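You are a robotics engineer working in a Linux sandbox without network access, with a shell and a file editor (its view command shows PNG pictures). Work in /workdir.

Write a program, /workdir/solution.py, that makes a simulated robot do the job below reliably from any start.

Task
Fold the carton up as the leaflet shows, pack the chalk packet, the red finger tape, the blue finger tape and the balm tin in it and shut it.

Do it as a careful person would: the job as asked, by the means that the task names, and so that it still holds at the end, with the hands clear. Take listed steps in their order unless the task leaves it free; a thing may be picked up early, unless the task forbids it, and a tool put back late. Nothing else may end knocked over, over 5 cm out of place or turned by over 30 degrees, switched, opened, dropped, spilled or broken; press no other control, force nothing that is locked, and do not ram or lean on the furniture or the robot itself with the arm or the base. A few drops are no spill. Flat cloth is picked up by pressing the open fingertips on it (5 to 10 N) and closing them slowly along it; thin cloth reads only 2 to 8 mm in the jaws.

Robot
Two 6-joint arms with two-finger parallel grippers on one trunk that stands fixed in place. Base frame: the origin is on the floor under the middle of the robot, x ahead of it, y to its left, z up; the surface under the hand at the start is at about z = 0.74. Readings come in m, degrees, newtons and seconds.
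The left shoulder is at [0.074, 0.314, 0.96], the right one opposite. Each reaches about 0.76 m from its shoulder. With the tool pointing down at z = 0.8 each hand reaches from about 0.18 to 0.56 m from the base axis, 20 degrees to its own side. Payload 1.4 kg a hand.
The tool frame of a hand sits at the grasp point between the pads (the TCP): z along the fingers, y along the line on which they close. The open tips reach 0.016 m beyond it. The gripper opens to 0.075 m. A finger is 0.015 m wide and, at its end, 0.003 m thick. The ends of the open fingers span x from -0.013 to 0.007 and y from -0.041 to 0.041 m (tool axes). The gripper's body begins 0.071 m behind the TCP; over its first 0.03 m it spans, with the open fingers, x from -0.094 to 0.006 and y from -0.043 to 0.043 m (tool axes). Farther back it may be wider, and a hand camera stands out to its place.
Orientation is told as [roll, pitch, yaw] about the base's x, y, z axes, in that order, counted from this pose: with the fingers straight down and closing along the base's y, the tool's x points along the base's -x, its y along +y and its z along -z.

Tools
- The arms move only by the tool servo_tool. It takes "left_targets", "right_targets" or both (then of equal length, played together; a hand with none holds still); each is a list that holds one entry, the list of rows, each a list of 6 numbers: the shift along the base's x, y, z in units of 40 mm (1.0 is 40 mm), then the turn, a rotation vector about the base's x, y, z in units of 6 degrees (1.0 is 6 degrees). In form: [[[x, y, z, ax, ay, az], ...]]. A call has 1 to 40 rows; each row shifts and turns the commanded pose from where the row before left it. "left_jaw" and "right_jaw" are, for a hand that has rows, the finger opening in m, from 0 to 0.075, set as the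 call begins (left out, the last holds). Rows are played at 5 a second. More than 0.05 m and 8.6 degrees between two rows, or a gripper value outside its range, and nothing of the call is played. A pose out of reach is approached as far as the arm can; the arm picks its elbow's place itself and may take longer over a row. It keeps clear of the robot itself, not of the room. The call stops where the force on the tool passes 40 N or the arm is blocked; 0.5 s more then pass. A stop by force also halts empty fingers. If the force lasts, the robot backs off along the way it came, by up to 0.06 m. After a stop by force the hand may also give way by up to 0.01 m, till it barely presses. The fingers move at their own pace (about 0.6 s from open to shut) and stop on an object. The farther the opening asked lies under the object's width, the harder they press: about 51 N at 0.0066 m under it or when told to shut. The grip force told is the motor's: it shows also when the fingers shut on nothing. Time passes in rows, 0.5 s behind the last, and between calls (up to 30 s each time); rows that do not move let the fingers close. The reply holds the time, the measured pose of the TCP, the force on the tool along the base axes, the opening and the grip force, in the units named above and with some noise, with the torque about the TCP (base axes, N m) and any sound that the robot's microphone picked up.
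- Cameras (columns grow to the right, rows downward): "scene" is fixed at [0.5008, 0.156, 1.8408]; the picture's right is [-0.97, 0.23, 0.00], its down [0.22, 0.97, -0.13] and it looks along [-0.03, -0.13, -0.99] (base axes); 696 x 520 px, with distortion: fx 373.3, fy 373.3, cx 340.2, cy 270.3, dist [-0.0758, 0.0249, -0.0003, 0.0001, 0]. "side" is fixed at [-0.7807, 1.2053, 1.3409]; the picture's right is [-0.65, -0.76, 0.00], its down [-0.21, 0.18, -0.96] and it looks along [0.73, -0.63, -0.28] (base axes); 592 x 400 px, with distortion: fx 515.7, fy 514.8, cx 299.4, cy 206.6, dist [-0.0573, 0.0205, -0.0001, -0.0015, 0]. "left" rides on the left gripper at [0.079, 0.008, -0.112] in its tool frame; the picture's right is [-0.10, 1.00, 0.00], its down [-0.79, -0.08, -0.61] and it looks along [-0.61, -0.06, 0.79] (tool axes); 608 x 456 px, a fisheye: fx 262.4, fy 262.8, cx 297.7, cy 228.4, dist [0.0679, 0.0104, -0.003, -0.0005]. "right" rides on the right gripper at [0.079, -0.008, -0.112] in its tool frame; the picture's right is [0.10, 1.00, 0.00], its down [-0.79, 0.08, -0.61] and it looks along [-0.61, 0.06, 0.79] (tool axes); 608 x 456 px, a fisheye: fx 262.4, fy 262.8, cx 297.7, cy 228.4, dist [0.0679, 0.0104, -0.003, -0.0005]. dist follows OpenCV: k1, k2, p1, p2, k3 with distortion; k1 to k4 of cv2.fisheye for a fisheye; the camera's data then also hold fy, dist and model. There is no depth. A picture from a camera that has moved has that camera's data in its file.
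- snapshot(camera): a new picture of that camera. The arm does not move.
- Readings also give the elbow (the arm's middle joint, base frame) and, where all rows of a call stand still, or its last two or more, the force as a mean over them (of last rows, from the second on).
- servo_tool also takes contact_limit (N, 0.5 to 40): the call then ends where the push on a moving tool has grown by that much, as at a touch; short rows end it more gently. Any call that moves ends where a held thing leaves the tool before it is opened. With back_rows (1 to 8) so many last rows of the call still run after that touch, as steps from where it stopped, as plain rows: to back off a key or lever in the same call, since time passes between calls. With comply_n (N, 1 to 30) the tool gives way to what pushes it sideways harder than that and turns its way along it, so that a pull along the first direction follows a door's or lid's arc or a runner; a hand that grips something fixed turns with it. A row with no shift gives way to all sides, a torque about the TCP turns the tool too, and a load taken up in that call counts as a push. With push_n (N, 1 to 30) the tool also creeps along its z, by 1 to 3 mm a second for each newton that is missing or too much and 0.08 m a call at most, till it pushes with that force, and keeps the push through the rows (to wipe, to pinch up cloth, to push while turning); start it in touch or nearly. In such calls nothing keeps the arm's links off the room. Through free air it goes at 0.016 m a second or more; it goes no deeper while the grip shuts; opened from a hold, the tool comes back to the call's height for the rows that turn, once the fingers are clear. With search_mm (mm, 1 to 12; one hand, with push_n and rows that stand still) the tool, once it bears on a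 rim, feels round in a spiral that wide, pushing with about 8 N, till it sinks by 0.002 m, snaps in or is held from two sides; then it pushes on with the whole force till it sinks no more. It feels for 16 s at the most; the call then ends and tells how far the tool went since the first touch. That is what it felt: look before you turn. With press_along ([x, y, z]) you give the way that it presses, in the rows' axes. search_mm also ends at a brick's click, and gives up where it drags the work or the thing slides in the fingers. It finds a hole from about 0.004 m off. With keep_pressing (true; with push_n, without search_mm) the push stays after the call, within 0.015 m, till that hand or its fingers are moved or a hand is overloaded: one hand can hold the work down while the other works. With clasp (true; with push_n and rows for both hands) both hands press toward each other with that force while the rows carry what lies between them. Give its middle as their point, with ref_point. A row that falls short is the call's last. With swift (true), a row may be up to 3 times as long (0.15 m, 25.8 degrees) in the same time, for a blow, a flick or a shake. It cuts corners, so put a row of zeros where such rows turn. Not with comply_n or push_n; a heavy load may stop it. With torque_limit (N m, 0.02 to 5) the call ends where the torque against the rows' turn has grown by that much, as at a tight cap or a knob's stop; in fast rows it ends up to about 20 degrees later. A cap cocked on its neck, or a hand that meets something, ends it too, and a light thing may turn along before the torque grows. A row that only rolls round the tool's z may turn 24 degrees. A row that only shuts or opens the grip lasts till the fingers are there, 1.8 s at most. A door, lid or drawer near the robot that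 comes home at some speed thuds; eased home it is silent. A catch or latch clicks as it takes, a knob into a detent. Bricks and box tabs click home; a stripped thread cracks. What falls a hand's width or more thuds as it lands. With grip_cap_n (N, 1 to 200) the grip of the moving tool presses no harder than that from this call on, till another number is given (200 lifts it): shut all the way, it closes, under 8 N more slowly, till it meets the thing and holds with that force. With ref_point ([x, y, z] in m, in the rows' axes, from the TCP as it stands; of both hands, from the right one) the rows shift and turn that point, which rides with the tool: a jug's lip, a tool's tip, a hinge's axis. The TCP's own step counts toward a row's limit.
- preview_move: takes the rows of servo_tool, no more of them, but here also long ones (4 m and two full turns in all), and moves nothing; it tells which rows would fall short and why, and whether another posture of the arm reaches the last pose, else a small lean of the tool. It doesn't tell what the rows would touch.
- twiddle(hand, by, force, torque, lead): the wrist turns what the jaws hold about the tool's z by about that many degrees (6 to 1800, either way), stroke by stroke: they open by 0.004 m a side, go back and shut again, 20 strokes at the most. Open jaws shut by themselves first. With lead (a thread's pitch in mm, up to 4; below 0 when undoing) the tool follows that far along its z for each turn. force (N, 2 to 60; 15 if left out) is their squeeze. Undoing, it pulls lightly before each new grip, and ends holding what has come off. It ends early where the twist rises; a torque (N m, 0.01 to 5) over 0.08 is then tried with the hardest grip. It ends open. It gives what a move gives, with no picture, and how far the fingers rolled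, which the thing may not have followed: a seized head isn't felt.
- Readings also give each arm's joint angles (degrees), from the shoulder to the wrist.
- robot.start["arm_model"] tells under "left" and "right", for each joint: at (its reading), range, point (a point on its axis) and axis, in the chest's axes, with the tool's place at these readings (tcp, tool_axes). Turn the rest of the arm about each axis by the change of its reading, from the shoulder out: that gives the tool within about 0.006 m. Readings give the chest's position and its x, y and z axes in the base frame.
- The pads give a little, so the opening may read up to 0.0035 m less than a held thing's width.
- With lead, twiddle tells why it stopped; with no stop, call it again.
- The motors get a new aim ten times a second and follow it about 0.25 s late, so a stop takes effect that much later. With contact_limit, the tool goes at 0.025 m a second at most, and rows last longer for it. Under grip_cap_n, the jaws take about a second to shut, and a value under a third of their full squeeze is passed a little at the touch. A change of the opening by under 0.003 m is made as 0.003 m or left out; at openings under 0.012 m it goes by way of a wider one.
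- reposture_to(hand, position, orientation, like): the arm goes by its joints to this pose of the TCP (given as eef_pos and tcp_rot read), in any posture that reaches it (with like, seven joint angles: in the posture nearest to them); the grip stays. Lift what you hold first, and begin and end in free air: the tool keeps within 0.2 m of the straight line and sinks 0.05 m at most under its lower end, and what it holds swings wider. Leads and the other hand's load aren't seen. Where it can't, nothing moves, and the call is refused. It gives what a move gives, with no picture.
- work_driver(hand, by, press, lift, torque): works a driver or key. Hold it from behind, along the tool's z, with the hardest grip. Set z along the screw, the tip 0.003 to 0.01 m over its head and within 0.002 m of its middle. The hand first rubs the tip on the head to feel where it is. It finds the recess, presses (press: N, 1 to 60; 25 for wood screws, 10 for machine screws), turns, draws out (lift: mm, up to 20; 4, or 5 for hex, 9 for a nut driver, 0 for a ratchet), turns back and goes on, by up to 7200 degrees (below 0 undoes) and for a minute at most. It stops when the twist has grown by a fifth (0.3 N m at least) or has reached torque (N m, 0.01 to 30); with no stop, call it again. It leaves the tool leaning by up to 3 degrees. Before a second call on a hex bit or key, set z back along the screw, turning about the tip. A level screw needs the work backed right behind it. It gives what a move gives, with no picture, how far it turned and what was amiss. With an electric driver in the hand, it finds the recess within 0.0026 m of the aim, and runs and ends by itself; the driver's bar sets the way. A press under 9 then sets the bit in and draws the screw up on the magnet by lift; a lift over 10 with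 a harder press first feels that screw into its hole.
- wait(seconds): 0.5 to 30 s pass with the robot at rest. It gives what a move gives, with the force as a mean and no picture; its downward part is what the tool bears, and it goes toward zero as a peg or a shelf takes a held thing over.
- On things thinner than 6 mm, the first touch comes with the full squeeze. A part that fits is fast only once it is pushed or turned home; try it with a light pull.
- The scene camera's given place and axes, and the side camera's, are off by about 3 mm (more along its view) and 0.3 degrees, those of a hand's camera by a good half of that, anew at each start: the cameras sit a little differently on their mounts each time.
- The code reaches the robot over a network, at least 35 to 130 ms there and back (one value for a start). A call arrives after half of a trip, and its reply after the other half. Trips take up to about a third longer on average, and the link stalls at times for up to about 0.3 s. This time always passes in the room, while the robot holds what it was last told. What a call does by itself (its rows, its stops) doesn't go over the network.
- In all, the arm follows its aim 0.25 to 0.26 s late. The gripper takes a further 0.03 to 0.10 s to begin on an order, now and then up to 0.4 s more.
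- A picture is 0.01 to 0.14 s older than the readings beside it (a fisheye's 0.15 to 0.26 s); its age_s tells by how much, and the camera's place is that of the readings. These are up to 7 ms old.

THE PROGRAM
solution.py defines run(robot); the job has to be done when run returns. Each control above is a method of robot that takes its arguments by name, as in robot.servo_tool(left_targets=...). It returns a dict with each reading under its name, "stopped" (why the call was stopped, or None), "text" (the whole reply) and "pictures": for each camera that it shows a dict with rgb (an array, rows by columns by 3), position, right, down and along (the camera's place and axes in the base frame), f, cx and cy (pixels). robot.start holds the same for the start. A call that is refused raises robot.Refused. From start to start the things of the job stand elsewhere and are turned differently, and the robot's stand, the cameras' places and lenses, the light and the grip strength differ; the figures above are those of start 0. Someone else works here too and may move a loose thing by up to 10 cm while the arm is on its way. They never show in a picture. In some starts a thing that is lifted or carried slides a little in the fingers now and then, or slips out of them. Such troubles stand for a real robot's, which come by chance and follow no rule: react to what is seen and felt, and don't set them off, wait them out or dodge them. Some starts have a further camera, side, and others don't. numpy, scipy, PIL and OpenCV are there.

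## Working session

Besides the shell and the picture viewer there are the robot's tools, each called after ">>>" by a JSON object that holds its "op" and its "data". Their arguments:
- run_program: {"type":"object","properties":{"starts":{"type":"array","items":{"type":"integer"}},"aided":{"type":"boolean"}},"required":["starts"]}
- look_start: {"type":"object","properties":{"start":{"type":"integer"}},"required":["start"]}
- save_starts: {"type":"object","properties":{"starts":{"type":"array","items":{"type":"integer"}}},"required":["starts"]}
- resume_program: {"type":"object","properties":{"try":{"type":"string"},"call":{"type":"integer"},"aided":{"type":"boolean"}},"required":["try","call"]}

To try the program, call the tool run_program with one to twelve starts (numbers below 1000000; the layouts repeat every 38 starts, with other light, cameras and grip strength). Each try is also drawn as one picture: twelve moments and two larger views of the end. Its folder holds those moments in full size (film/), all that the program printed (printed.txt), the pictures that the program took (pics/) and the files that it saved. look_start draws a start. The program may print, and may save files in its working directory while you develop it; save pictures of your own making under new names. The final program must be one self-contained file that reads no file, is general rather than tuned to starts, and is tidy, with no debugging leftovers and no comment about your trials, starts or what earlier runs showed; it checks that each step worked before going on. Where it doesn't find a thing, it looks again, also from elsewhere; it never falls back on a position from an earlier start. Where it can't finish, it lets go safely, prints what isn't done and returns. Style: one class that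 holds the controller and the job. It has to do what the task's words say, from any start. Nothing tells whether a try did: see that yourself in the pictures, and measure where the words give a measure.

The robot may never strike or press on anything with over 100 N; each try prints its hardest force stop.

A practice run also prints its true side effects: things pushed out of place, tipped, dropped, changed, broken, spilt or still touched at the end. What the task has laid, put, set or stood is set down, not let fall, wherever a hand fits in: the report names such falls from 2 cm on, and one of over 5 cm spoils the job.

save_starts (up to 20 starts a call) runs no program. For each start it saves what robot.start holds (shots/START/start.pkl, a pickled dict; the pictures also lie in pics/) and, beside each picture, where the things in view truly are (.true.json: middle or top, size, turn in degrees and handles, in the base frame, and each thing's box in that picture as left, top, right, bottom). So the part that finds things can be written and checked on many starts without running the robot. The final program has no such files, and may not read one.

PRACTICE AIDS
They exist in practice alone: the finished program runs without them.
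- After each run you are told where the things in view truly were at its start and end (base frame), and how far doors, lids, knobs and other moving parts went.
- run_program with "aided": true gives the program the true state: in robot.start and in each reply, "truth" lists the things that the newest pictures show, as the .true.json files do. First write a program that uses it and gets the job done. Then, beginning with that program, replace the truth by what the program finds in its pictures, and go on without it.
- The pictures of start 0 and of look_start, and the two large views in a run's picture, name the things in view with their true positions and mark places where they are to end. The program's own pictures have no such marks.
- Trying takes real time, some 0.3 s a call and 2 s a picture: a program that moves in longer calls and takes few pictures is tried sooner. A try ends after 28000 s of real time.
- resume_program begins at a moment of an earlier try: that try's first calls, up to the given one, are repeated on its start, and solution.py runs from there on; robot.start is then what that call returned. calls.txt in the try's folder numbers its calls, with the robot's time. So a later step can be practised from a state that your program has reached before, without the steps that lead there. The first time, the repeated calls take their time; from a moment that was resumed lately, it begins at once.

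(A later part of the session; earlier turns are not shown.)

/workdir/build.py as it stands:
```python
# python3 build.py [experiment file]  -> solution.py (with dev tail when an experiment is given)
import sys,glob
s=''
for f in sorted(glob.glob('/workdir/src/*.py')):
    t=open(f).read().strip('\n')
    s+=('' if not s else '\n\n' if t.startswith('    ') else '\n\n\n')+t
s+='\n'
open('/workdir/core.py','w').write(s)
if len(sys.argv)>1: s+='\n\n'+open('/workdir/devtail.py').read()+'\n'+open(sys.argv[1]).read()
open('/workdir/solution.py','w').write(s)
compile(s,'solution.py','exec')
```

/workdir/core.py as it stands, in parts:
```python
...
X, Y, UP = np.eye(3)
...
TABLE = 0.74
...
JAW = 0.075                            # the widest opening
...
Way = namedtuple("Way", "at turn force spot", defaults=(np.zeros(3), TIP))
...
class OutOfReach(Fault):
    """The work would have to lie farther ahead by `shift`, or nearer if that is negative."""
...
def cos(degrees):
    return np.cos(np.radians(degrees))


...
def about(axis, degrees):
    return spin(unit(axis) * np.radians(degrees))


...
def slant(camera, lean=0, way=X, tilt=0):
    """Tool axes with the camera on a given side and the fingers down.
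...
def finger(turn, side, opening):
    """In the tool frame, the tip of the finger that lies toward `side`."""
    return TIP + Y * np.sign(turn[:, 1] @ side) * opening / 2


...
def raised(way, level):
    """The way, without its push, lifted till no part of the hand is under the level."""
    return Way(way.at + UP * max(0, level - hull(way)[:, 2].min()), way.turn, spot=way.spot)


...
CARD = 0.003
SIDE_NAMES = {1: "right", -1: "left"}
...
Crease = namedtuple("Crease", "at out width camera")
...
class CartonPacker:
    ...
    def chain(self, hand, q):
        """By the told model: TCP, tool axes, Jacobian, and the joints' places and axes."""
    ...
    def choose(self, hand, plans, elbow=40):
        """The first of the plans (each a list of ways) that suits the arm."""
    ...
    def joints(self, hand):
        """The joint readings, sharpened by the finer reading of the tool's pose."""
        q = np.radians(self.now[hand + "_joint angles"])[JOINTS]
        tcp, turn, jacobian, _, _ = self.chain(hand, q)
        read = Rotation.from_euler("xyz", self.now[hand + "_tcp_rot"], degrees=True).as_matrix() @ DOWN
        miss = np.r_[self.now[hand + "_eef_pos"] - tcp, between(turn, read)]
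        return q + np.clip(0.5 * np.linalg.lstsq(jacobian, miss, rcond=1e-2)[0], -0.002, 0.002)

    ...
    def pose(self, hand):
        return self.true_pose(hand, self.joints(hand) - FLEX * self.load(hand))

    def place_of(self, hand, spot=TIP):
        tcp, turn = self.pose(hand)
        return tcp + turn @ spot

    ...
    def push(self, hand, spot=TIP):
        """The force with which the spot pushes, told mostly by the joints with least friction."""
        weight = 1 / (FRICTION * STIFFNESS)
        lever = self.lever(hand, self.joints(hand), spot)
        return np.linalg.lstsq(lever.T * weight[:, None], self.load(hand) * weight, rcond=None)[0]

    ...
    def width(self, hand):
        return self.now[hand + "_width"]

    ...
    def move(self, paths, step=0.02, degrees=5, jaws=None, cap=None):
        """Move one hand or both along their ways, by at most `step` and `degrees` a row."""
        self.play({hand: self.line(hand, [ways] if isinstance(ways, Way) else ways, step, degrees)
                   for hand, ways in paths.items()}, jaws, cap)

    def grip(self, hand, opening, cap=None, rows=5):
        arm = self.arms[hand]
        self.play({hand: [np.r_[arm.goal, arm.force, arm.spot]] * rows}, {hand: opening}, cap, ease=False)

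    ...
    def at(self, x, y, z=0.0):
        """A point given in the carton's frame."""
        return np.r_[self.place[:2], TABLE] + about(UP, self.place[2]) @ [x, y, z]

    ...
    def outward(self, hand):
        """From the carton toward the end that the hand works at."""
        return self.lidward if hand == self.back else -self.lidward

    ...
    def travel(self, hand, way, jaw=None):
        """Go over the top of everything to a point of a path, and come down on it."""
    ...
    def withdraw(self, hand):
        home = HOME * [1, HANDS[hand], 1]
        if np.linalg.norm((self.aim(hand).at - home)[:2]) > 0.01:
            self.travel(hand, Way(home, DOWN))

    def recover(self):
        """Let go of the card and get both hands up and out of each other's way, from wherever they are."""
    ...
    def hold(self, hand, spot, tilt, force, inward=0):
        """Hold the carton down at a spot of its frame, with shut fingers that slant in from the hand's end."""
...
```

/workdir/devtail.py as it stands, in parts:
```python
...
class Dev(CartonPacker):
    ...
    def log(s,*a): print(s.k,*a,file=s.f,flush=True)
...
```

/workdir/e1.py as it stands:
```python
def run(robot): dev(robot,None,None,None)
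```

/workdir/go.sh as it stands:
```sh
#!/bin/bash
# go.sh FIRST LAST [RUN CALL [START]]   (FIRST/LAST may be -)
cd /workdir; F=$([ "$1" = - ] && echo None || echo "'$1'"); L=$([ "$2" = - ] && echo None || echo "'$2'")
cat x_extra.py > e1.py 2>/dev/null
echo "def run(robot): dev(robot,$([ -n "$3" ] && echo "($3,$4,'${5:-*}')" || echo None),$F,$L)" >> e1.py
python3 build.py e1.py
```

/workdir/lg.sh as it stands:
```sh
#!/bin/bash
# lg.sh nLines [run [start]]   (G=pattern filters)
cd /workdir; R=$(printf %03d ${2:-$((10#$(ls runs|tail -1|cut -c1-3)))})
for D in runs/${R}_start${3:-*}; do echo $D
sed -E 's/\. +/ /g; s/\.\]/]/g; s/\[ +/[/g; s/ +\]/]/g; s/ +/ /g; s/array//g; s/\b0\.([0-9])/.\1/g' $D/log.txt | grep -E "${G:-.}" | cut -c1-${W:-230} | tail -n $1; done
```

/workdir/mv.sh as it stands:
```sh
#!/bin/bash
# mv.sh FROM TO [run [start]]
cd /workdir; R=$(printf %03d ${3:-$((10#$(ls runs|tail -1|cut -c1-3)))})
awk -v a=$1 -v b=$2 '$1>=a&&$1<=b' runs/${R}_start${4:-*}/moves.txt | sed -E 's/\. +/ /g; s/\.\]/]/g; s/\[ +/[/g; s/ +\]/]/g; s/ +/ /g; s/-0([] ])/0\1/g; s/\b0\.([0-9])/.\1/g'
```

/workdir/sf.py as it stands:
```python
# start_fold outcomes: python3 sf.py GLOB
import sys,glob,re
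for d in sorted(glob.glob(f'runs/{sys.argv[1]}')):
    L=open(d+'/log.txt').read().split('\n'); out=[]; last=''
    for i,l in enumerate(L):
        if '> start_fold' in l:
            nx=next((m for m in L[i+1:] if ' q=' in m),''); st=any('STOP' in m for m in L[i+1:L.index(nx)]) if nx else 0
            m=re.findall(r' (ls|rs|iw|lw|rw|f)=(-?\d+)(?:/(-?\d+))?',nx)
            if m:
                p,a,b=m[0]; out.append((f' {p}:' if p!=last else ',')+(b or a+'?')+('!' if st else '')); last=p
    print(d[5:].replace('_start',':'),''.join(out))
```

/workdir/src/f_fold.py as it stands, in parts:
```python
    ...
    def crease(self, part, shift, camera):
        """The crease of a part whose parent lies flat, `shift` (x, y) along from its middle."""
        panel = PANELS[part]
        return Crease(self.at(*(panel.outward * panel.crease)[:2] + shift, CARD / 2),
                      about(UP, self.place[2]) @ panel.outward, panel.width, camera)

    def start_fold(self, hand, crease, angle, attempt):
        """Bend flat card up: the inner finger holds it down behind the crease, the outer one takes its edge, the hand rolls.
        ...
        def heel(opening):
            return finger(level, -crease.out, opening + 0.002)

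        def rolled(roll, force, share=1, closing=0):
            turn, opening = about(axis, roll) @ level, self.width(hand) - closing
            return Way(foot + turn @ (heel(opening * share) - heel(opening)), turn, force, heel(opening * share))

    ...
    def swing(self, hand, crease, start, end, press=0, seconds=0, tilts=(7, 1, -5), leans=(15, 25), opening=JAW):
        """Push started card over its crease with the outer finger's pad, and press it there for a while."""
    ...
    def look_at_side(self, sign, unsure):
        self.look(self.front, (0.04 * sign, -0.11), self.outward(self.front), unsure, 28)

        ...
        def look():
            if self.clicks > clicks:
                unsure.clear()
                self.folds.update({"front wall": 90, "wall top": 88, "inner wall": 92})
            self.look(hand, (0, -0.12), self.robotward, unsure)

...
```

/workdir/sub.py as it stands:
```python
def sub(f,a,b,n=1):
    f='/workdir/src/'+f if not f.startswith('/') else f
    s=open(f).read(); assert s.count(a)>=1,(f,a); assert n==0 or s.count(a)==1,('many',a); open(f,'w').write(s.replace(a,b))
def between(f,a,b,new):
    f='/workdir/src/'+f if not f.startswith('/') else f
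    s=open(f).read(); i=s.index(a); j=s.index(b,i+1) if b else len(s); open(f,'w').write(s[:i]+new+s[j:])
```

```bash
cd /workdir && ./mv.sh 922 943 108 59; cat rd.py | head -20; python3 rd.py 108_start59 923 940 left | cut -c1-200
```

```text
925 l [28 -113 86] err [.1 -.7 .7] dr [0 0 0] F [0 0 1] w 74.6 g .1
927 l [28 -113 12] err [.1 -.8 .1] dr [0 0 0] F [0 0 0] w 74.6 g .0
929 l [25 -143 5] err [3.2 -1.2 4.8] dr [1 0 0] F [1 0 -13] w 74.2 g .1
930 l [25 -146 4] err [3.2 2.4 3.7] dr [2 0 0] F [0 -1 -13] w 66.9 g .0
932 l [28 -131 6] err [-2.8 10.9 3.2] dr [3 0 0] F [-1 -4 -26] w 46.4 g 9.3
934 l [27 -141 12] err [-2.1 21.3 9] dr [5 1 0] F [0 -3 -7] w 74.2 g .0
936 l [25 -120 61] err [-.3 -.1 -2.7] dr [0 0 0] F [0 0 1] w 74.9 g .0
939 l [24 -118 75] err [.6 -1.9 -.8] dr [0 0 0] F [0 0 0] w 74.9 g .1
941 l [2 -121 90] err [-2.3 .6 -.3] dr [0 1 0] F [1 0 0] w 74.9 g .0
# python3 rd.py RUN_startN FROM TO HAND : readings
import re,sys
T=re.split(r'\n(?=\d+ [a-z_]+ )',open(f'runs/{sys.argv[1]}/texts.txt').read()); h=sys.argv[4]
for t in T:
    k=int(t.split()[0])
    if 'eef_pos' not in t or not int(sys.argv[2])<=k<=int(sys.argv[3]): continue
    g=lambda n:re.search(h+'_'+n+r': (.*)',t)[1].replace(', ',' ').replace('0.','.').replace(' .0 ',' ')
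    print(k,t.split()[1][:5],re.search(r'time: (\S+)',t)[1],g('eef_pos'),g('joint angles'),'F',g('wrist_force'),g('torque'),g('width'),'STOP' if 'stopped' in t else '')
925 servo 927.0 [.3907 .207 .8377] [11.5 31.7 97.6 5.9 83.8 9.7] F [-4.2 .3 -.3] [.07 -.09 .05] .0746 
927 servo 929.6 [.3898 .2065 .7628] [11.4 4.5 102.5 37.3 83.3 9.5] F [.2 -.6 1.5] [.07 .01] .0746 
929 servo 932.5 [.3904 .2066 .7569] [12.8 41.8 101.7 37.4 86.7 11.0] F [-2.4 -1.4 15.5] [.44 -.11 -.05] .0742 
930 servo 933.6 [.3905 .2097 .7561] [12.8 41.9 101.7 37.5 87.7 11.1] F [-2.6 -.5 15.2] [.42 -.17 -.04] .0669 
932 servo 941.9 [.3916 .195 .7723] [28.0 55.4 8.1 63.4 119.7 3.7] F [-8.2 8.8 27.5] [-.96 -1.59 -.57] .0464 
934 servo 944.5 [.3923 .2021 .7816] [27.7 55.8 78.4 66.6 121.6 3.5] F [-2.6 6.5 7.1] [-.05 -.15 .01] .0742 
936 servo 947.2 [.3935 .2086 .825] [18.0 37.4 92.0 55.5 99.8 16.6] F [3.8 -2.4 -1.0] [.05 .03 -.01] .0749 
939 servo 948.9 [.3941 .2075 .8393] [18.0 36.4 9.2 58.3 99.4 16.3] F [-1.1 -.7 -3.4] [.02 -.03 .05] .0749 
```

```bash
cd /workdir && grep -n "start_fold(" old/f_fold_099.py; for r in 099:45 108:46; do R=${r%:*}; S=${r#*:}; for k in $(awk '/#### fold_front/{p=1} p&&/> start_fold/{print $1}' runs/${R}_start$S/log.txt | sed -n '1p;2p;3p;4p' | tail -3); do echo "== $r $k"; ./mv.sh $((k+4)) $((k+26)) $((10#$R)) $S | grep -E "F \[[-0-9]+ [-0-9]+ -(1[0-9]|2[0-9]|3[0-9])\]" | grep -v " w [-.0-9]\{1,3\} g" | cut -c1-100; done; done
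```

```text
9:    def start_fold(self, hand, crease, angle, squeeze):
105:                self.start_fold(hand, crease, angle, 11 + attempt)
230:                self.start_fold(hand, crease, bent("wall top", "inner wall"), 11 + attempt)
327:                self.start_fold(hand, self.crease(wing, (0, 0.22), self.lidward), angle, 11 + attempt)
346:                self.start_fold(hand, crease, angle, 11 + attempt)
== 099:45 840
847 l [28 -138 2] err [-.1 -.4 -.1] dr [0 0 0] F [0 0 -12] w 75.0 g .0
849 l [29 -117 3] err [-1.1 -1 .4] dr [0 0 0] F [0 0 -26] w 75.0 g .1
850 l [28 -116 3] err [-.5 -1.9 .5] dr [0 0 0] F [0 1 -26] w 69.9 g 10.6
851 l [28 -118 3] err [-.4 .2 .1] dr [0 0 0] F [0 0 -27] w 65.8 g 17.2
852 l [28 -118 3] err [.2 -.2 .2] dr [0 0 0] F [0 0 -27] w 65.7 g 12.1
854 l [27 -115 5] err [1.1 -1.6 2.2] dr [0 1 0] F [0 -3 -28] w 63.8 g 9.5
856 l [28 -115 5] err [-.1 -1.7 2.4] dr [-1 1 0] F [0 -3 -28] w 61.3 g 9.6
858 l [29 -116 6] err [-1.3 -.9 2.8] dr [0 1 0] F [0 -3 -27] w 57.1 g 8.9
== 099:45 1011
1018 r [-92 218 6] err [2.8 2.2 3.7] dr [0 -1 0] F [0 0 -14] w 74.5 g .1
1020 r [-69 219 8] err [.8 .9 5.1] dr [-1 -1 0] F [0 0 -28] w 74.3 g .1
1021 r [-68 219 8] err [-.4 1.1 4.9] dr [-1 0 0] F [0 0 -29] w 69.9 g 6.8
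1022 r [-68 219 8] err [-.6 1.2 4.9] dr [-1 0 0] F [0 0 -29] w 66.5 g 17.7
1023 r [-68 219 8] err [-.6 1.1 4.9] dr [-1 0 0] F [0 0 -29] w 66.5 g 11.7
1025 r [-72 218 12] err [5.5 .5 8.6] dr [1 -1 0] F [-4 0 -27] w 65.0 g 7.6
1027 r [-72 219 10] err [5.7 .3 7.5] dr [0 -1 0] F [-4 0 -27] w 61.9 g 7.7
1029 r [-73 219 10] err [6.4 -.3 7.3] dr [0 -1 0] F [-4 0 -26] w 57.1 g 8.2
== 099:45 1094
1101 r [90 220 4] err [-1.3 -.1 1.7] dr [-1 0 0] F [1 -1 -16] w 74.8 g .0
1103 r [70 222 3] err [-1.9 -2.4 .5] dr [-1 0 0] F [0 -1 -30] w 74.8 g .0
1104 r [70 223 3] err [-1.6 -3 .4] dr [-1 0 0] F [0 -1 -30] w 69.3 g 9.1
1105 r [69 223 4] err [-.7 -3 .8] dr [-1 0 0] F [0 -1 -30] w 66.2 g 16.6
1106 r [69 223 4] err [-.5 -3.4 .8] dr [-1 0 0] F [0 -1 -29] w 66.2 g 11.3
1108 r [67 220 7] err [.3 3.1 3.9] dr [-1 0 0] F [3 -1 -32] w 64.4 g 6.9
1110 r [69 221 7] err [-1.6 2.5 3.9] dr [0 1 0] F [3 0 -29] w 61.0 g 10.5
1112 r [70 222 8] err [-2.7 1.3 4.8] dr [0 1 0] F [3 0 -28] w 56.6 g 7.9
== 108:46 809
816 l [25 -144 4] err [2.9 .8 4.3] dr [2 0 0] F [0 0 -13] w 74.5 g .0
817 l [25 -147 3] err [2.8 3.8 3.3] dr [2 0 0] F [0 -1 -12] w 67.2 g .1
819 l [27 -130 2] err [-1.5 9.3 -.6] dr [2 1 0] F [0 -5 -24] w 47.9 g 15.1
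== 108:46 830
837 l [28 -143 2] err [.1 0 .8] dr [1 0 0] F [0 0 -11] w 74.6 g .1
838 l [27 -144 1] err [.5 1.3 .3] dr [2 0 0] F [0 0 -11] w 67.2 g 2.8
840 l [28 -130 2] err [-.4 12 -1.2] dr [2 1 0] F [0 -5 -23] w 45.9 g 14.1
== 108:46 955
962 r [-98 217 7] err [5.2 3.3 6.8] dr [0 -1 0] F [0 0 -16] w 74.6 g .0
963 r [-101 216 6] err [8.4 3.5 5.5] dr [0 -2 0] F [-1 0 -15] w 66.5 g .0
965 r [-83 211 2] err [7.4 5.6 -1.2] dr [3 -1 0] F [-8 0 -18] w 34.7 g .0
981 r [-97 217 8] err [6.4 3.2 7.9] dr [0 -2 0] F [0 0 -16] w 74.1 g .1
```

```bash
cd /workdir && sed -n 90,130p devtail.py | cut -c1-260; for d in 099_start50 099_start60 108_start59 108_start56 108_start46; do grep "#### fold_sides" runs/$d/log.txt; done
```

```text
        s.file=keep; s.log('      ~',*[f"{_ab(p)}={s.ang[p]:.0f}" for p in parts if p in seen],f'tilt{s.ttilt}' if s.ttilt>1 else '')
PEEK={'close_lid':['back wall','lid','flap','left wing','right wing']}
def _traced(name,marks):
    def f(s,*a,**k):
        if marks: s.mark(name+' '+' '.join(str(x) for x in a if isinstance(x,(str,int))))
        else: s.log(' >',name,*[x if isinstance(x,str) else round(float(x),3) for x in a if isinstance(x,(str,int,float))])
        return getattr(CartonPacker,name)(s,*a,**k)
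    setattr(Dev,name,f)
for _n in 'make_room bring fold_side fold_ear right_side fold_front crease_wing crease_flap fold_back pack_item shut'.split(): _traced(_n,True)
for _n in 'start_fold swing start_ear squeeze_ear lift_front roll_front press_wall_top lift_lid push_back_wall set_aside draw_near carry close_lid press_lid'.split(): _traced(_n,False)
def _flat(c):
    n=lambda:c.near
    return [('get_bearings',c.get_bearings),('make_room',c.make_room),('far',lambda:c.fold_side(-n())),('bring',lambda:c.bring(max(c.bench[0],c.edge+.114))),('near',lambda:c.fold_side(n())),
      ('be1',lambda:(c.bring_back(),c.withdraw(c.front),c.fold_ear(c.back,n()))),('be2',lambda:c.fold_ear(c.back,-n())),('fe1',lambda:(c.withdraw(c.back),c.fold_ear(c.front,n()))),('fe2',lambda:c.fold_ear(c.front,-n())),
      ('rs1',lambda:c.right_side(-n())),('rs2',lambda:c.right_side(n())),('front',c.fold_front),('w1',lambda:c.crease_wing(-n())),('w2',lambda:c.crease_wing(n())),('flap',lambda:(c.bring_back(),c.crease_flap())),('back',c.fold_back)]+[(k[:4].strip(),lambda k=k
def dev(robot,res=None,first=None,last=None):
    c=Dev(robot,res)
    try:
        if not first and not last: c.work()
        else:
            L=_flat(c); names=[k for k,_ in L]
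            for k,f in L[names.index(first or names[0]):names.index(last or names[-1])+1]: f()
        c.mark('end')
    except Exception as x: c.log('EXC',[(f.name,f.lineno) for f in traceback.extract_tb(x.__traceback__)],repr(x))
    c.call('snapshot',camera='scene'); c.log('truth',{_ab(k):round(v) for k,v in c.ang.items()})
```

```bash
cd /workdir && for d in 099_start50 099_start60 108_start59 108_start56 108_start46; do echo $d $(grep "#### fold_side " runs/$d/log.txt|head -1); done; cp src/f_fold.py old/f_fold_108.py
cat > ed.py <<'EOF'
from sub import *
between('f_fold.py','        axis, touch, press = np.cross','        self.move({hand: rolled(37, -5 * UP)}','''        axis, press = np.cross(crease.out, UP), -25 * UP - 3 * crease.out
        foot = crease.at - crease.out * (JAW - crease.width * cos(angle) - 0.005) + CARD / 2 * UP
        if foot[0] < self.edge + 0.03:
            raise OutOfReach(hand, self.edge + 0.038 - foot[0])
        level = self.choose(hand, map(plan, (0, 12, 22, 28)))[0].turn
        self.travel(hand, Way(foot + 0.009 * UP, about(axis, -2) @ level, spot=heel(JAW)), JAW)
        self.move({hand: [rolled(-2, -6 * UP, 0), rolled(0, -13 * UP, 0.2), rolled(0, -22 * UP, 0.2)]}, step=0.004, degrees=0.5)
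        foot = np.r_[self.place_of(hand, heel(self.width(hand)))[:2], TABLE + CARD]
        ways = [rolled(4 * part, press, 0.2 + 0.8 * part, 0.006 * part) for part in np.linspace(0, 1, 19)[1:]]
        self.move({hand: ways + [rolled(20, press, 1, 0.01), rolled(37, press, 1, 0.016)]},
                  degrees=2, jaws={hand: 0.035}, cap=11 + attempt % 4)
''')
EOF
python3 ed.py
cat > x_extra.py <<'EOF'
def _x(c):
    n=c.near; far=SIDE_NAMES[-n]
    def two(part,hand,crease,look,prep=lambda:None,bent=None,k=2):
        for a in range(k):
            try:
                prep(); ang=c.folds[part]
                c.start_fold(hand,crease(),ang,a); look({part:(0,60)})
            except Fault as f: c.log('F',f); c.recover(); look({part:(0,60)})
            if c.folds[part]>=20: break
    c.withdraw(c.back)
    two(f'{far} side',c.front,lambda:c.crease(f'{far} side',(0,-.023),c.outward(c.front)),lambda u:c.look_at_side(-n,u))
    two('inner wall',c.front,lambda:Crease(c.at(0.028*n,-0.134,CARD/2),-c.lidward,0.05,c.robotward),lambda u:c.look(c.front,(0,-.12),c.robotward,u),lambda:c.hold(c.back,(0,.108,CARD),30,24),k=3)
    c.withdraw(c.front)
    two(f'{far} wing',c.back,lambda:c.crease(f'{far} wing',(0,.22),c.lidward),lambda u:c.look(c.back,(-.05*n,.27),c.lidward,u,22))
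    two('flap',c.back,lambda:c.crease('flap',(0,0),c.robotward),lambda u:c.look(c.back,(.05*n,.3),c.robotward,u))
_f=_flat; _flat=lambda c:_f(c)+[('x',lambda:_x(c))]
EOF
cat > sw.sh <<'EOF'
#!/bin/bash
# sw.sh RUN [start]: end-of-roll rows of start_fold
cd /workdir; python3 sf.py "$(printf %03d $1)_start${2:-*}"; for D in runs/$(printf %03d $1)_start${2:-*}; do grep -E "F \[ *-?[0-9]+\. +-?[0-9]+\. +-[123][0-9]\.\] w [3-7][0-9]" $D/moves.txt | sed -E 's/\. +/ /g; s/\.\]/]/g; s/\[ +/[/g; s/ +/ /g; s/\b0\.([0-9])/.\1/g; s/ dr \[[^]]*\]//' | cut -c1-90; done
EOF
chmod +x sw.sh
```

```text
099_start50 339 #### fold_side -1 t=325 real=222
099_start60 339 #### fold_side -1 t=340 real=228
108_start59 487 #### fold_side -1 t=443 real=601
108_start56 355 #### fold_side -1 t=354 real=487
108_start46 327 #### fold_side -1 t=325 real=455
```

```bash
cd /workdir && ./go.sh x x 108 487 59
```

```text
(no output)
```

>>> {"op": "resume_program", "data": {"try": "runs/108_start59", "call": 487, "aided": true}}

```text
start 59: the program ran to its end; ended at 640 s after 140 calls; force stops 0; side effects: none; picture: runs/109_start59/film.png
truly, at the start (base frame, m): carton middle [0.351, -0.013, 0.741], turned 150.0 degrees; chalk packet middle [0.57, 0.334, 0.752], turned -167.0 degrees; carton inside top [0.35, -0.014, 0.743], turned 150.0 degrees; finger tape middle [0.414, 0.241, 0.75], turned 179.0 degrees; finger tape middle [0.435, -0.447, 0.75], turned 76.0 degrees; balm tin middle [0.489, -0.331, 0.75], turned -42.0 degrees; carton left lid wing middle [0.342, -0.251, 0.741], turned to 0.0 degrees (shut 90.0, open 0.0); carton lid middle [0.248, -0.193, 0.741], turned to -0.0 degrees (shut 90.0, open 0.0); carton left back ear middle [0.403, -0.165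, 0.741], turned to 0.0 degrees (shut 90.0, open 0.0); carton back wall middle [0.298, -0.105, 0.741], turned to -0.0 degrees (shut 90.0, open 0.0); carton right side middle [0.246, 0.047, 0.741], turned to 0.0 degrees (shut 90.0, open 0.0); carton lid flap middle [0.2, -0.276, 0.741], turned to 0.0 degrees (shut 90.0, open 0.0); carton right front ear middle [0.299, 0.14, 0.741], turned to -0.0 degrees (shut 90.0, open 0.0); carton left side middle [0.456, -0.073, 0.741], turned to 0.0 degrees (shut 90.0, open 0.0); carton right back ear middle [0.193, -0.044, 0.741], turned to 0.0 degrees (shut 90.0, open 0.0); carton right lid wing middle [0.15, -0.14, 0.741], turned to 0.0 degrees (shut 90.0, open 0.0)
truly, at the end (base frame, m): carton middle [0.35, 0.058, 0.742], turned 177.0 degrees; chalk packet middle [0.57, 0.334, 0.752], turned -167.0 degrees; carton inside top [0.349, 0.057, 0.743], turned 177.0 degrees; finger tape middle [0.42, 0.314, 0.75], turned -167.0 degrees; finger tape middle [0.435, -0.447, 0.75], turned 76.0 degrees; balm tin middle [0.512, -0.358, 0.75], turned -45.0 degrees; carton lid flap middle [0.332, -0.244, 0.749], turned to 21.1 degrees (shut 90.0, open 0.0); carton lid middle [0.337, -0.149, 0.741], turned to 0.0 degrees (shut 90.0, open 0.0); carton right lid wing middle [0.226, -0.145, 0.742], turned to 0.1 degrees (shut 90.0, open 0.0); carton left lid wing middle [0.447, -0.158, 0.747], turned to 17.5 degrees (shut 90.0, open 0.0); carton inner wall middle [0.359, 0.219, 0.744], turned to 5.7 degrees (shut 90.0, open 0.0); carton back wall middle [0.343, -0.048, 0.742], turned to 0.0 degrees (shut 90.0, open 0.0); carton wall top middle [0.357, 0.192, 0.742], turned to 0.7 degrees (shut 90.0, open 0.0); carton right back ear middle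 [0.223, -0.04, 0.742], turned to 0.4 degrees (shut 90.0, open 0.0); carton right front ear middle [0.235, 0.173, 0.742], turned to 0.0 degrees (shut 90.0, open 0.0); carton front wall middle [0.356, 0.164, 0.742], turned to -0.0 degrees (shut 90.0, open 0.0)
truly, parts that move: carton left lid wing turns from 90 (shut) to 0 (open) degrees: 0 at the start, 0 to 44.6 on the way, 17.5 at the end; carton lid turns from 90 (shut) to 0 (open) degrees: -0 at the start, -0 to 0.1 on the way, 0 at the end; carton left back ear turns from 90 (shut) to 0 (open) degrees: 0 at the start, 0 to 0 on the way, 0 at the end; carton back wall turns from 90 (shut) to 0 (open) degrees: -0 at the start, -0 to 0.4 on the way, 0 at the end; carton right side turns from 90 (shut) to 0 (open) degrees: 0 at the start, 0 to 0 on the way, 0 at the end; carton lid flap turns from 90 (shut) to 0 (open) degrees: 0 at the start, 0 to 49.9 on the way, 21.1 at the end; carton right front ear turns from 90 (shut) to 0 (open) degrees: -0 at the start, -0 to -0 on the way, 0 at the end; carton left side turns from 90 (shut) to 0 (open) degrees: 0 at the start, 0 to 34.9 on the way, 13.2 at the end
```

```bash
cd /workdir && ./sw.sh 109
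```

```text
109:59  ls:13 iw:8,6,6 lw:11,18 f:21
496 l [-106 -22 11] err [1 -.8 10.8] F [-0 0 -24] w 73.9 g .2
498 l [-97 -17 12] err [20 -6.3 9.4] F [-8 1 -20] w 44.8 g 9.5
521 l [25 -143 6] err [3.3 -1.1 5.2] F [1 0 -22] w 74.2 g .1
523 l [29 -124 5] err [-4.2 10.7 2.2] F [0 -5 -24] w 53.4 g 6.0
539 l [26 -141 10] err [2.4 -.4 10 ] F [1 -0 -25] w 74.2 g .0
541 l [31 -128 -0] err [-5.1 16.9 -3.4] F [-0 -5 -23] w 35.2 g .1
557 l [25 -142 7] err [3.1 -1 5.9] F [1 -0 -23] w 74.6 g .0
559 l [30 -116 -0] err [-5 3.6 -3.2] F [0 -4 -24] w 35.8 g .0
579 r [-98 218 7] err [6.1 1.8 6.5] F [-1 -0 -24] w 73.9 g .1
581 r [-76 213 3] err [7.5 4.5 -.4] F [-8 0 -17] w 32.6 g .0
597 r [-98 217 8] err [6.8 2.5 7.9] F [-0 -0 -25] w 73.9 g .1
599 r [-78 212 4] err [9.6 4.6 .4] F [-8 1 -16] w 37.4 g 9.4
615 r [-2 286 4] err [1.6 -1.1 3.9] F [1 -0 -22] w 74.6 g .0
617 r [4 267 4] err [-6.2 -10.5 .8] F [1 5 -23] w 50.2 g 7.0
```

```bash
cd /workdir && cat > ed.py <<'EOF'
from sub import *
sub('f_fold.py','''        self.move({hand: ways + [rolled(20, press, 1, 0.01), rolled(37, press, 1, 0.016)]},
                  degrees=2, jaws={hand: 0.035}, cap=11 + attempt % 4)
''','''        for part in ways[:4], ways[4:8], ways[8:13], ways[13:], [rolled(12, press, 1, 0.008)], [rolled(20, press, 1, 0.01)], [rolled(28, press, 1, 0.013)], [rolled(37, press, 1, 0.016)]:
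            self.move({hand: part}, degrees=2, jaws={hand: 0.035}, cap=11 + attempt % 4)
            self.log('    heel', *[round(1e3 * (self.place_of(hand, finger(level, s * crease.out, self.width(hand))) - crease.at) @ k, 1) for s in (-1, 1) for k in (crease.out, UP)], 'w', round(self.width(hand) * 1e3, 1), 'g', self.now[hand + '_gripper_force'], 'F', self.push(hand).round(), 'T', round(self.now[hand + "_torque"] @ axis, 2))
''')
EOF
python3 ed.py; sed -i 's/k=2):/k=1):/; s/,k=3)/,k=2)/' x_extra.py; ./go.sh x x 108 487 59
```

```text
(no output)
```

>>> {"op": "resume_program", "data": {"try": "runs/108_start59", "call": 487, "aided": true}}

```text
start 59: the program ran to its end; ended at 604 s after 142 calls; force stops 0; side effects: none; picture: runs/110_start59/film.png
truly, at the start (base frame, m): carton middle [0.351, -0.013, 0.741], turned 150.0 degrees; chalk packet middle [0.57, 0.334, 0.752], turned -167.0 degrees; carton inside top [0.35, -0.014, 0.743], turned 150.0 degrees; finger tape middle [0.414, 0.241, 0.75], turned 179.0 degrees; finger tape middle [0.435, -0.447, 0.75], turned 76.0 degrees; balm tin middle [0.489, -0.331, 0.75], turned -42.0 degrees; carton left lid wing middle [0.342, -0.251, 0.741], turned to 0.0 degrees (shut 90.0, open 0.0); carton lid middle [0.248, -0.193, 0.741], turned to -0.0 degrees (shut 90.0, open 0.0); carton left back ear middle [0.403, -0.165, 0.741], turned to 0.0 degrees (shut 90.0, open 0.0); carton back wall middle [0.298, -0.105, 0.741], turned to -0.0 degrees (shut 90.0, open 0.0); carton right side middle [0.246, 0.047, 0.741], turned to 0.0 degrees (shut 90.0, open 0.0); carton lid flap middle [0.2, -0.276, 0.741], turned to 0.0 degrees (shut 90.0, open 0.0); carton right front ear middle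 [0.299, 0.14, 0.741], turned to -0.0 degrees (shut 90.0, open 0.0); carton left side middle [0.456, -0.073, 0.741], turned to 0.0 degrees (shut 90.0, open 0.0); carton right back ear middle [0.193, -0.044, 0.741], turned to 0.0 degrees (shut 90.0, open 0.0); carton right lid wing middle [0.15, -0.14, 0.741], turned to 0.0 degrees (shut 90.0, open 0.0)
truly, at the end (base frame, m): carton middle [0.368, 0.061, 0.742], turned 177.0 degrees; chalk packet middle [0.57, 0.334, 0.752], turned -167.0 degrees; carton inside top [0.368, 0.059, 0.743], turned 177.0 degrees; finger tape middle [0.42, 0.314, 0.75], turned -167.0 degrees; finger tape middle [0.435, -0.447, 0.75], turned 76.0 degrees; balm tin middle [0.512, -0.358, 0.75], turned -45.0 degrees; carton lid flap middle [0.352, -0.241, 0.748], turned to 19.6 degrees (shut 90.0, open 0.0); carton lid middle [0.357, -0.146, 0.741], turned to 0.0 degrees (shut 90.0, open 0.0); carton right lid wing middle [0.246, -0.143, 0.742], turned to 0.1 degrees (shut 90.0, open 0.0); carton left lid wing middle [0.467, -0.155, 0.745], turned to 12.1 degrees (shut 90.0, open 0.0); carton inner wall middle [0.376, 0.222, 0.746], turned to 7.6 degrees (shut 90.0, open 0.0); carton back wall middle [0.362, -0.045, 0.742], turned to -0.0 degrees (shut 90.0, open 0.0); carton wall top middle [0.375, 0.195, 0.742], turned to 2.2 degrees (shut 90.0, open 0.0); carton right back ear middle [0.241, -0.038, 0.742], turned to 0.0 degrees (shut 90.0, open 0.0); carton right front ear middle [0.252, 0.175, 0.742], turned to 0.0 degrees (shut 90.0, open 0.0); carton front wall middle [0.373, 0.167, 0.742], turned to -0.0 degrees (shut 90.0, open 0.0)
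truly, parts that move: carton left lid wing turns from 90 (shut) to 0 (open) degrees: 0 at the start, 0 to 32.9 on the way, 12.1 at the end; carton lid turns from 90 (shut) to 0 (open) degrees: -0 at the start, -0 to 0.1 on the way, 0 at the end; carton left back ear turns from 90 (shut) to 0 (open) degrees: 0 at the start, 0 to 0 on the way, 0 at the end; carton back wall turns from 90 (shut) to 0 (open) degrees: -0 at the start, -0.1 to -0 on the way, -0 at the end; carton right side turns from 90 (shut) to 0 (open) degrees: 0 at the start, 0 to 0 on the way, 0 at the end; carton lid flap turns from 90 (shut) to 0 (open) degrees: 0 at the start, 0 to 47.1 on the way, 19.6 at the end; carton right front ear turns from 90 (shut) to 0 (open) degrees: -0 at the start, -0 to -0 on the way, 0 at the end; carton left side turns from 90 (shut) to 0 (open) degrees: 0 at the start, 0 to 34.3 on the way, 12 at the end
```

```bash
cd /workdir && W=110 ./lg.sh 60 110
```

```text
runs/110_start59
489 > start_fold left .0 .0
498 heel -.8 8.7 51.4 7.5 w 52.2 g 11.4 F [-2 0 -27] T -.6
500 heel .1 9.4 52.3 8.6 w 52.2 g 11.0 F [-1 0 -28] T -.63
502 heel -.6 9.0 51.2 9.5 w 51.8 g 10.8 F [-1 0 -27] T -.69
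504 heel -.6 8.8 51.2 10.2 w 51.8 g 10.6 F [-0 0 -27] T -.69
506 heel -.2 9.8 50.5 18.4 w 51.5 g 8.5 F [-1 0 -25] T -.74
508 heel 1.5 10.9 50.2 26.5 w 51.2 g 6.8 F [-2 0 -24] T -.66
510 heel 5.1 13.1 48.6 34.8 w 48.6 g 7.4 F [-4 1 -21] T -.44
512 heel 2.2 15.4 38.9 40.6 w 44.5 g 10.6 F [-5 1 -20] T -.3
521 le [.373 .056] 178.2 q=.66 e=[1.3 1.3 .2] ls=20/12
528 > start_fold left .0 .0
537 heel -12.7 3.9 53.5 1.5 w 66.2 g 7.0 F [-0 -2 -28] T -.22
539 heel -12.4 4.0 48.6 1.7 w 61.1 g 6.6 F [-0 -1 -29] T -.23
541 heel -12.2 4.0 47.5 1.7 w 59.8 g 11.5 F [-1 -0 -30] T -.92
543 heel -12.3 4.3 47.4 2.8 w 59.8 g 10.6 F [-1 0 -31] T -1.02
545 heel -12.1 4.4 46.9 12.0 w 59.5 g 9.1 F [0 0 -26] T -.89
547 heel -12.2 4.5 44.2 20.6 w 58.6 g 8.6 F [1 -1 -24] T -.84
549 heel -11.9 4.8 41.2 28.0 w 57.9 g 8.6 F [1 -2 -21] T -.73
551 heel -10.1 5.7 36.0 36.4 w 55.4 g 7.0 F [1 -3 -22] T -.5
560 le [.372 .053] 178.4 q=.73 e=[.2 -1.5 .4] iw=21/8
562 > start_fold right .0 .0
573 heel -1.7 4.9 46.6 3.2 w 48.3 g 7.2 F [-2 0 -26] T -.27
575 heel -2.0 4.8 46.0 3.7 w 48.0 g 11.1 F [-2 0 -26] T -.65
577 heel -2.1 4.7 45.9 4.7 w 48.0 g 11.0 F [-1 0 -24] T -.72
579 heel -2.4 4.7 45.6 5.6 w 48.0 g 10.5 F [-1 0 -23] T -.71
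581 heel -.9 5.2 46.2 12.7 w 47.7 g 8.1 F [-2 1 -20] T -.72
583 heel -.0 6.2 44.9 20.1 w 47.0 g 8.7 F [-3 1 -18] T -.54
585 heel 1.6 7.5 43.2 27.5 w 46.1 g 8.0 F [-6 1 -16] T -.39
587 heel -2.9 8.1 25.8 26.7 w 34.2 g .0 F [-8 1 -14] T -.08
596 ri [.366 .058] 176.8 q=.72 e=[3.1 -.5 -.2] lw=14/12
596 > start_fold right .0 .0
605 heel -19.6 3.0 42.2 .3 w 61.8 g 6.3 F [0 2 -28] T -.14
607 heel -18.9 3.0 41.5 .2 w 60.5 g 13.9 F [-0 1 -29] T -.37
609 heel -18.9 2.9 41.2 .2 w 60.2 g 13.2 F [-1 1 -30] T -.81
611 heel -19.1 3.2 41.1 2.0 w 60.2 g 13.4 F [-1 -0 -31] T -.95
613 heel -18.6 3.2 40.4 10.7 w 59.5 g 8.9 F [0 0 -25] T -.86
615 heel -17.8 3.9 36.6 19.5 w 56.6 g 9.6 F [1 1 -23] T -.63
617 heel -15.8 4.2 33.8 26.4 w 54.4 g 6.7 F [1 3 -20] T -.51
619 heel -8.1 5.5 30.3 32.0 w 46.7 g 6.8 F [1 5 -20] T -.26
628 ri [.364 .062] 176.9 q=.75 e=[.9 1.3 -.1] f=12/20
628 #### end t=604 real=210
629 truth {'bw': 0, 'rfe': 0, 'l': 0, 'rs': 0, 'lbe': 0, 'lw': 12, 'fw': 0, 'rbe': 0, 'wt': 2, 'rw': 0, 'f': 2
```

```bash
cd /workdir && python3 rd.py 099_start50 345 362 left | cut -c1-150; ./mv.sh 345 362 99 50 | cut -c1-110; grep calibrated runs/099_start50/log.txt runs/099_start60/log.txt | cut -c1-140; k=$(awk '/#### crease_wing/{p=1} p&&/> start_fold/{print $1}' runs/099_start60/log.txt | sed -n '4p'); python3 rd.py 099_start60 $k $((k+75)) right | grep -E "F \[[^ ]+ [^ ]+ [123][0-9]\.|STOP"| cut -c1-150
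```

```text
346 servo 331.2 [.4274 .1725 .8411] [13.3 32.4 94.8 51.4 62.3 -75.0] F [-3.7 1.2 .7] [.03 -.04 -.01] .0747 
349 servo 333.6 [.5065 .0835 .8075] [23.0 62.1 49.0 66.6 68.0 -66.3] F [-4.3 3.0 .0] [-.06 -.03 -.06] .0747 
351 servo 335.6 [.5049 .0841 .7619] [23.1 65.7 52.5 6.2 68.2 -66.2] F [.5 .5 1.2] [.01 .06 -.07] .0747 
353 servo 337.7 [.5016 .0873 .7556] [23.2 65.7 53.9 59.4 69.2 -66.2] F [-2.0 .8 17.4] [-.09 -.53 .09] .0744 
355 servo 340.0 [.4975 .091 .7488] [23.3 66.2 54.6 59.3 7.1 -66.2] F [-4.0 .7 32.3] [-.13 -.39 .15] .0744 
357 servo 340.9 [.499 .0899 .7534] [23.4 64.6 56.6 57.7 7.1 -66.2] F [3.0 -.9 28.7] [-.1 .97 -.08] .0747 
358 servo 342.1 [.4964 .0894 .7534] [23.5 64.4 57.0 57.7 69.9 -65.9] F [-.6 .4 28.5] [-.1 .86 -.12] .0691 
359 servo 343.8 [.4975 .0895 .7536] [23.4 64.3 57.2 57.4 7.0 -66.0] F [2.0 -.8 29.6] [-.12 .85 -.08] .0663 
360 servo 349.6 [.4975 .0895 .7536] [23.5 64.2 57.2 57.4 7.0 -66.0] F [2.9 -1.1 29.5] [-.09 .87 -.06] .0663 
362 servo 352.5 [.4775 .0953 .7489] [25.5 5.9 84.8 33.1 75.5 -6.0] F [.7 -.3 31.2] [-.27 .18 -.04] .0428 
346 r [95 392 140] err [-1.8 3.4 -.2] dr [0 0 0] F [0 -1 0] w .0 g 34.7
349 l [-79 -21 56] err [3.1 -1.8 3.6] dr [-1 -1 0] F [-1 0 -1] w 74.7 g .1
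351 l [-77 -22 11] err [1.4 -.8 2] dr [0 0 0] F [0 0 0] w 74.7 g .1
353 l [-103 -23 10] err [1.4 .7 7.8] dr [1 -1 0] F [0 0 -13] w 74.4 g .0
355 l [-80 -25 9] err [-.9 2.4 6.2] dr [1 -1 0] F [0 0 -26] w 74.4 g .3
357 l [-83 -24 14] err [1.4 .8 11.6] dr [1 -1 0] F [0 0 -28] w 74.7 g .2
358 l [-80 -23 14] err [-1.7 0 11.5] dr [1 0 0] F [0 0 -28] w 69.1 g 7.7
359 l [-81 -24 14] err [-.4 .6 11.6] dr [1 -1 0] F [0 0 -28] w 66.3 g 14.7
360 l [-81 -23 15] err [-.5 .1 11.9] dr [1 -1 0] F [0 0 -28] w 66.3 g 10.3
362 l [-70 -24 10] err [-9.2 1.4 6.8] dr [1 1 0] F [-3 0 -28] w 42.8 g .0
runs/099_start50/log.txt:128 calibrated left True [ 0.1  0.5  0.1 -5.5  0.1 -0.2] [-0.4  4.1 -3.4 -2.9  0.1  2.7]
runs/099_start50/log.txt:252 calibrated right True [ 0.5 -0.3 -0.4 -1.   2.1  4.6] [-2.   3.3 -1.   2.8 -0.8 -1.1]
runs/099_start60/log.txt:128 calibrated left True [-0.2  0.4  0.2  1.7  0.4 -2.6] [ 2.  -0.8 -6.5  1.6 -1.1 -2.1]
runs/099_start60/log.txt:252 calibrated right True [ 0.  -1.1  0.9 10.4 -2.6 -1.5] [ 3.7 -0.5 -0.8  1.5  1.  -1.2]
1057 servo 1158.8 [.5133 -.1386 .7615] [24.7 54.9 74.9 41.7 91.2 -64.5] F [.2 -.1 13.9] [-.07 .67 -.03] .0747 
1059 servo 1161.0 [.514 -.1408 .7668] [24.6 54.1 75.3 41.9 91.6 -64.6] F [-1.7 .2 5.4] [-.03 .27 -.06] .0747 STOP
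1077 servo 1181.6 [.512 -.1386 .7615] [24.8 54.8 75.2 41.7 91.2 -64.5] F [.3 .1 13.2] [-.04 .46 -.05] .0747 
1079 servo 1183.4 [.5127 -.1386 .7598] [24.9 55.0 75.1 41.5 91.4 -64.4] F [2.0 1.6 18.1] [-.14 .99 -.04] .0747 
1080 servo 1185.1 [.5135 -.1405 .767] [24.8 54.1 75.3 42.0 91.8 -64.5] F [-.1 -1.7 2.6] [-.02 .28 -.02] .0685 STOP
1100 servo 1207.4 [.511 -.1377 .7618] [24.9 54.5 75.5 41.5 91.0 -64.3] F [.3 -.9 13.4] [-.07 .63 -.05] .075 
1102 servo 1209.1 [.5118 -.1376 .7599] [24.9 54.8 75.4 41.2 91.2 -64.2] F [1.3 .1 18.2] [-.14 .93 -.05] .075 
1104 servo 1211.5 [.5125 -.1372 .7603] [25.0 54.8 75.4 41.1 91.3 -64.1] F [1.0 1.1 18.8] [-.08 .91 -.02] .0648 
1105 servo 1217.4 [.5124 -.1374 .7602] [25.0 54.8 75.4 41.1 91.4 -64.2] F [1.0 .5 18.4] [-.05 .92 -.15] .0648 
1107 servo 1220.6 [.4998 -.1336 .7764] [27.6 43.1 96.9 19.6 96.3 -61.7] F [4.4 -.7 11.6] [-.08 .39 .0] .0564 
1109 servo 1223.1 [.4817 -.1321 .7809] [3.5 37.0 111.3 3.3 101.0 -6.0] F [5.0 .9 12.0] [-.03 .26 .04] .0347 
1125 servo 1238.0 [.5039 -.1415 .7616] [24.8 52.9 78.6 39.9 91.1 -62.6] F [3.0 1.2 15.3] [-.06 .82 -.08] .0747 
```

```bash
cd /workdir && cat > ed.py <<'EOF'
from sub import *
between('f_fold.py','    def start_fold(','    def swing(','''    def start_fold(self, hand, crease, angle, attempt):
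        """Bend flat card up: the inner finger, the heel, holds it down behind the crease; the outer one, the claw,
        takes its edge; and the hand rolls."""
        def heel(opening):
            return finger(level, -crease.out, opening + 0.002)

        def claw():
            return self.place_of(hand, finger(level, crease.out, self.width(hand))) @ crease.out

        def rolled(roll, force, share=1, closing=0):
            turn, opening = about(axis, roll) @ level, self.width(hand) - closing
            return Way(foot + turn @ (heel(opening * share) - heel(opening)), turn, force, heel(opening * share))

        def plan(lean):
            turn = slant(crease.camera, lean, crease.out, -2.7)
            return [Way(foot, about(axis, roll) @ turn, press, finger(turn, -crease.out, JAW)) for roll in (-2.5, 12, 24, 37)]

        axis, press = np.cross(crease.out, UP), -26 * UP - 3 * crease.out
        foot = crease.at - crease.out * (JAW - crease.width * cos(angle) - 0.005) + CARD / 2 * UP
        if foot[0] < self.edge + 0.03:
            raise OutOfReach(hand, self.edge + 0.038 - foot[0])
        level = about(axis, 2.5) @ self.choose(hand, map(plan, (0, 12, 22, 28)))[0].turn
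        self.travel(hand, Way(foot + 0.009 * UP, about(axis, -2) @ level, spot=heel(JAW)), JAW)
        askew = np.degrees(between(self.chain(hand, self.joints(hand))[1], self.pose(hand)[1])) @ axis
        touch, idle = np.interp(-askew, [4, 7], [25, 16]), self.now[hand + "_torque"] @ axis
        self.move({hand: [rolled(-2, -6 * UP, 0), rolled(0, -touch * UP, 0.2)]}, step=0.004, degrees=0.5)
        for part in np.linspace(0, 1, 8)[1:]:
            share = (idle - self.now[hand + "_torque"] @ axis) / (touch * JAW / 2)
            self.log('    share', round(share, 2), 'askew', round(askew, 1), 'idle', round(idle, 2))
            if share > (0.7, 0.5, 0.85)[attempt % 3]:
                break
            self.move({hand: rolled(4 * part, -touch * UP, 0.2 + 0.8 * part)})
        for opening in 0.068, 0.063, 0.058:
            before = claw()
            self.grip(hand, opening, cap=200, rows=2)
            self.log('    heel', *[round(1e3 * (self.place_of(hand, finger(level, s * crease.out, self.width(hand))) - crease.at) @ k, 1) for s in (-1, 1) for k in (crease.out, UP)], 'w', round(self.width(hand) * 1e3, 1), 'g', self.now[hand + '_gripper_force'], 'F', self.push(hand).round(), 'T', round(self.now[hand + "_torque"] @ axis, 2))
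            if before - claw() < 0.0025:
                break
        foot = np.r_[self.place_of(hand, heel(self.width(hand)))[:2], TABLE + CARD]
        self.move({hand: [rolled(5, press), rolled(20, press, 1, 0.005), rolled(37, press, 1, 0.012)]},
                  degrees=2, jaws={hand: 0.035}, cap=11 + attempt % 4)
        self.log('    end', *[round(1e3 * (self.place_of(hand, finger(level, s * crease.out, self.width(hand))) - crease.at) @ k, 1) for s in (-1, 1) for k in (crease.out, UP)], 'w', round(self.width(hand) * 1e3, 1), 'g', self.now[hand + '_gripper_force'], 'F', self.push(hand).round(), 'T', round(self.now[hand + "_torque"] @ axis, 2))
        self.move({hand: rolled(37, -5 * UP)}, jaws={hand: JAW}, cap=200)
        self.move({hand: [raised(rolled(37, 0 * UP), TABLE + 0.007), raised(rolled(15, 0 * UP), TABLE + 0.063)]})

''')
EOF
python3 ed.py; ./go.sh x x 108 487 59
```

```text
(no output)
```

>>> {"op": "resume_program", "data": {"try": "runs/108_start59", "call": 487, "aided": true}}

```text
start 59: the program ran to its end; ended at 597 s after 138 calls; force stops 0; side effects: none; picture: runs/111_start59/film.png
truly, at the start (base frame, m): carton middle [0.351, -0.013, 0.741], turned 150.0 degrees; chalk packet middle [0.57, 0.334, 0.752], turned -167.0 degrees; carton inside top [0.35, -0.014, 0.743], turned 150.0 degrees; finger tape middle [0.414, 0.241, 0.75], turned 179.0 degrees; finger tape middle [0.435, -0.447, 0.75], turned 76.0 degrees; balm tin middle [0.489, -0.331, 0.75], turned -42.0 degrees; carton left lid wing middle [0.342, -0.251, 0.741], turned to 0.0 degrees (shut 90.0, open 0.0); carton lid middle [0.248, -0.193, 0.741], turned to -0.0 degrees (shut 90.0, open 0.0); carton left back ear middle [0.403,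 -0.165, 0.741], turned to 0.0 degrees (shut 90.0, open 0.0); carton back wall middle [0.298, -0.105, 0.741], turned to -0.0 degrees (shut 90.0, open 0.0); carton right side middle [0.246, 0.047, 0.741], turned to 0.0 degrees (shut 90.0, open 0.0); carton lid flap middle [0.2, -0.276, 0.741], turned to 0.0 degrees (shut 90.0, open 0.0); carton right front ear middle [0.299, 0.14, 0.741], turned to -0.0 degrees (shut 90.0, open 0.0); carton left side middle [0.456, -0.073, 0.741], turned to 0.0 degrees (shut 90.0, open 0.0); carton right back ear middle [0.193, -0.044, 0.741], turned to 0.0 degrees (shut 90.0, open 0.0); carton right lid wing middle [0.15, -0.14, 0.741], turned to 0.0 degrees (shut 90.0, open 0.0)
truly, at the end (base frame, m): carton middle [0.385, 0.055, 0.742], turned 177.0 degrees; chalk packet middle [0.57, 0.334, 0.752], turned -167.0 degrees; carton inside top [0.385, 0.054, 0.743], turned 177.0 degrees; finger tape middle [0.42, 0.314, 0.75], turned -167.0 degrees; finger tape middle [0.435, -0.447, 0.75], turned 76.0 degrees; balm tin middle [0.512, -0.358, 0.75], turned -45.0 degrees; carton lid flap middle [0.37, -0.246, 0.751], turned to 27.1 degrees (shut 90.0, open 0.0); carton right lid wing middle [0.264, -0.15, 0.742], turned to 0.1 degrees (shut 90.0, open 0.0); carton lid middle [0.375, -0.152, 0.741], turned to 0.0 degrees (shut 90.0, open 0.0); carton left lid wing middle [0.484, -0.16, 0.749], turned to 23.5 degrees (shut 90.0, open 0.0); carton inner wall middle [0.393, 0.217, 0.742], turned to -0.2 degrees (shut 90.0, open 0.0); carton back wall middle [0.38, -0.051, 0.742], turned to -0.0 degrees (shut 90.0, open 0.0); carton right back ear middle [0.259, -0.044, 0.742], turned to 0.0 degrees (shut 90.0, open 0.0); carton right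 front ear middle [0.269, 0.168, 0.742], turned to 0.0 degrees (shut 90.0, open 0.0); carton wall top middle [0.391, 0.189, 0.742], turned to 0.4 degrees (shut 90.0, open 0.0); carton front wall middle [0.39, 0.161, 0.742], turned to -0.0 degrees (shut 90.0, open 0.0)
truly, parts that move: carton left lid wing turns from 90 (shut) to 0 (open) degrees: 0 at the start, 0 to 53.9 on the way, 23.5 at the end; carton lid turns from 90 (shut) to 0 (open) degrees: -0 at the start, -0 to 0.1 on the way, 0 at the end; carton left back ear turns from 90 (shut) to 0 (open) degrees: 0 at the start, 0 to 0 on the way, 0 at the end; carton back wall turns from 90 (shut) to 0 (open) degrees: -0 at the start, -0.1 to -0 on the way, -0 at the end; carton right side turns from 90 (shut) to 0 (open) degrees: 0 at the start, 0 to 0 on the way, 0 at the end; carton lid flap turns from 90 (shut) to 0 (open) degrees: 0 at the start, 0 to 60.2 on the way, 27.1 at the end; carton right front ear turns from 90 (shut) to 0 (open) degrees: -0 at the start, -0 to -0 on the way, 0 at the end; carton left side turns from 90 (shut) to 0 (open) degrees: 0 at the start, 0 to 44.8 on the way, 18.2 at the end
```

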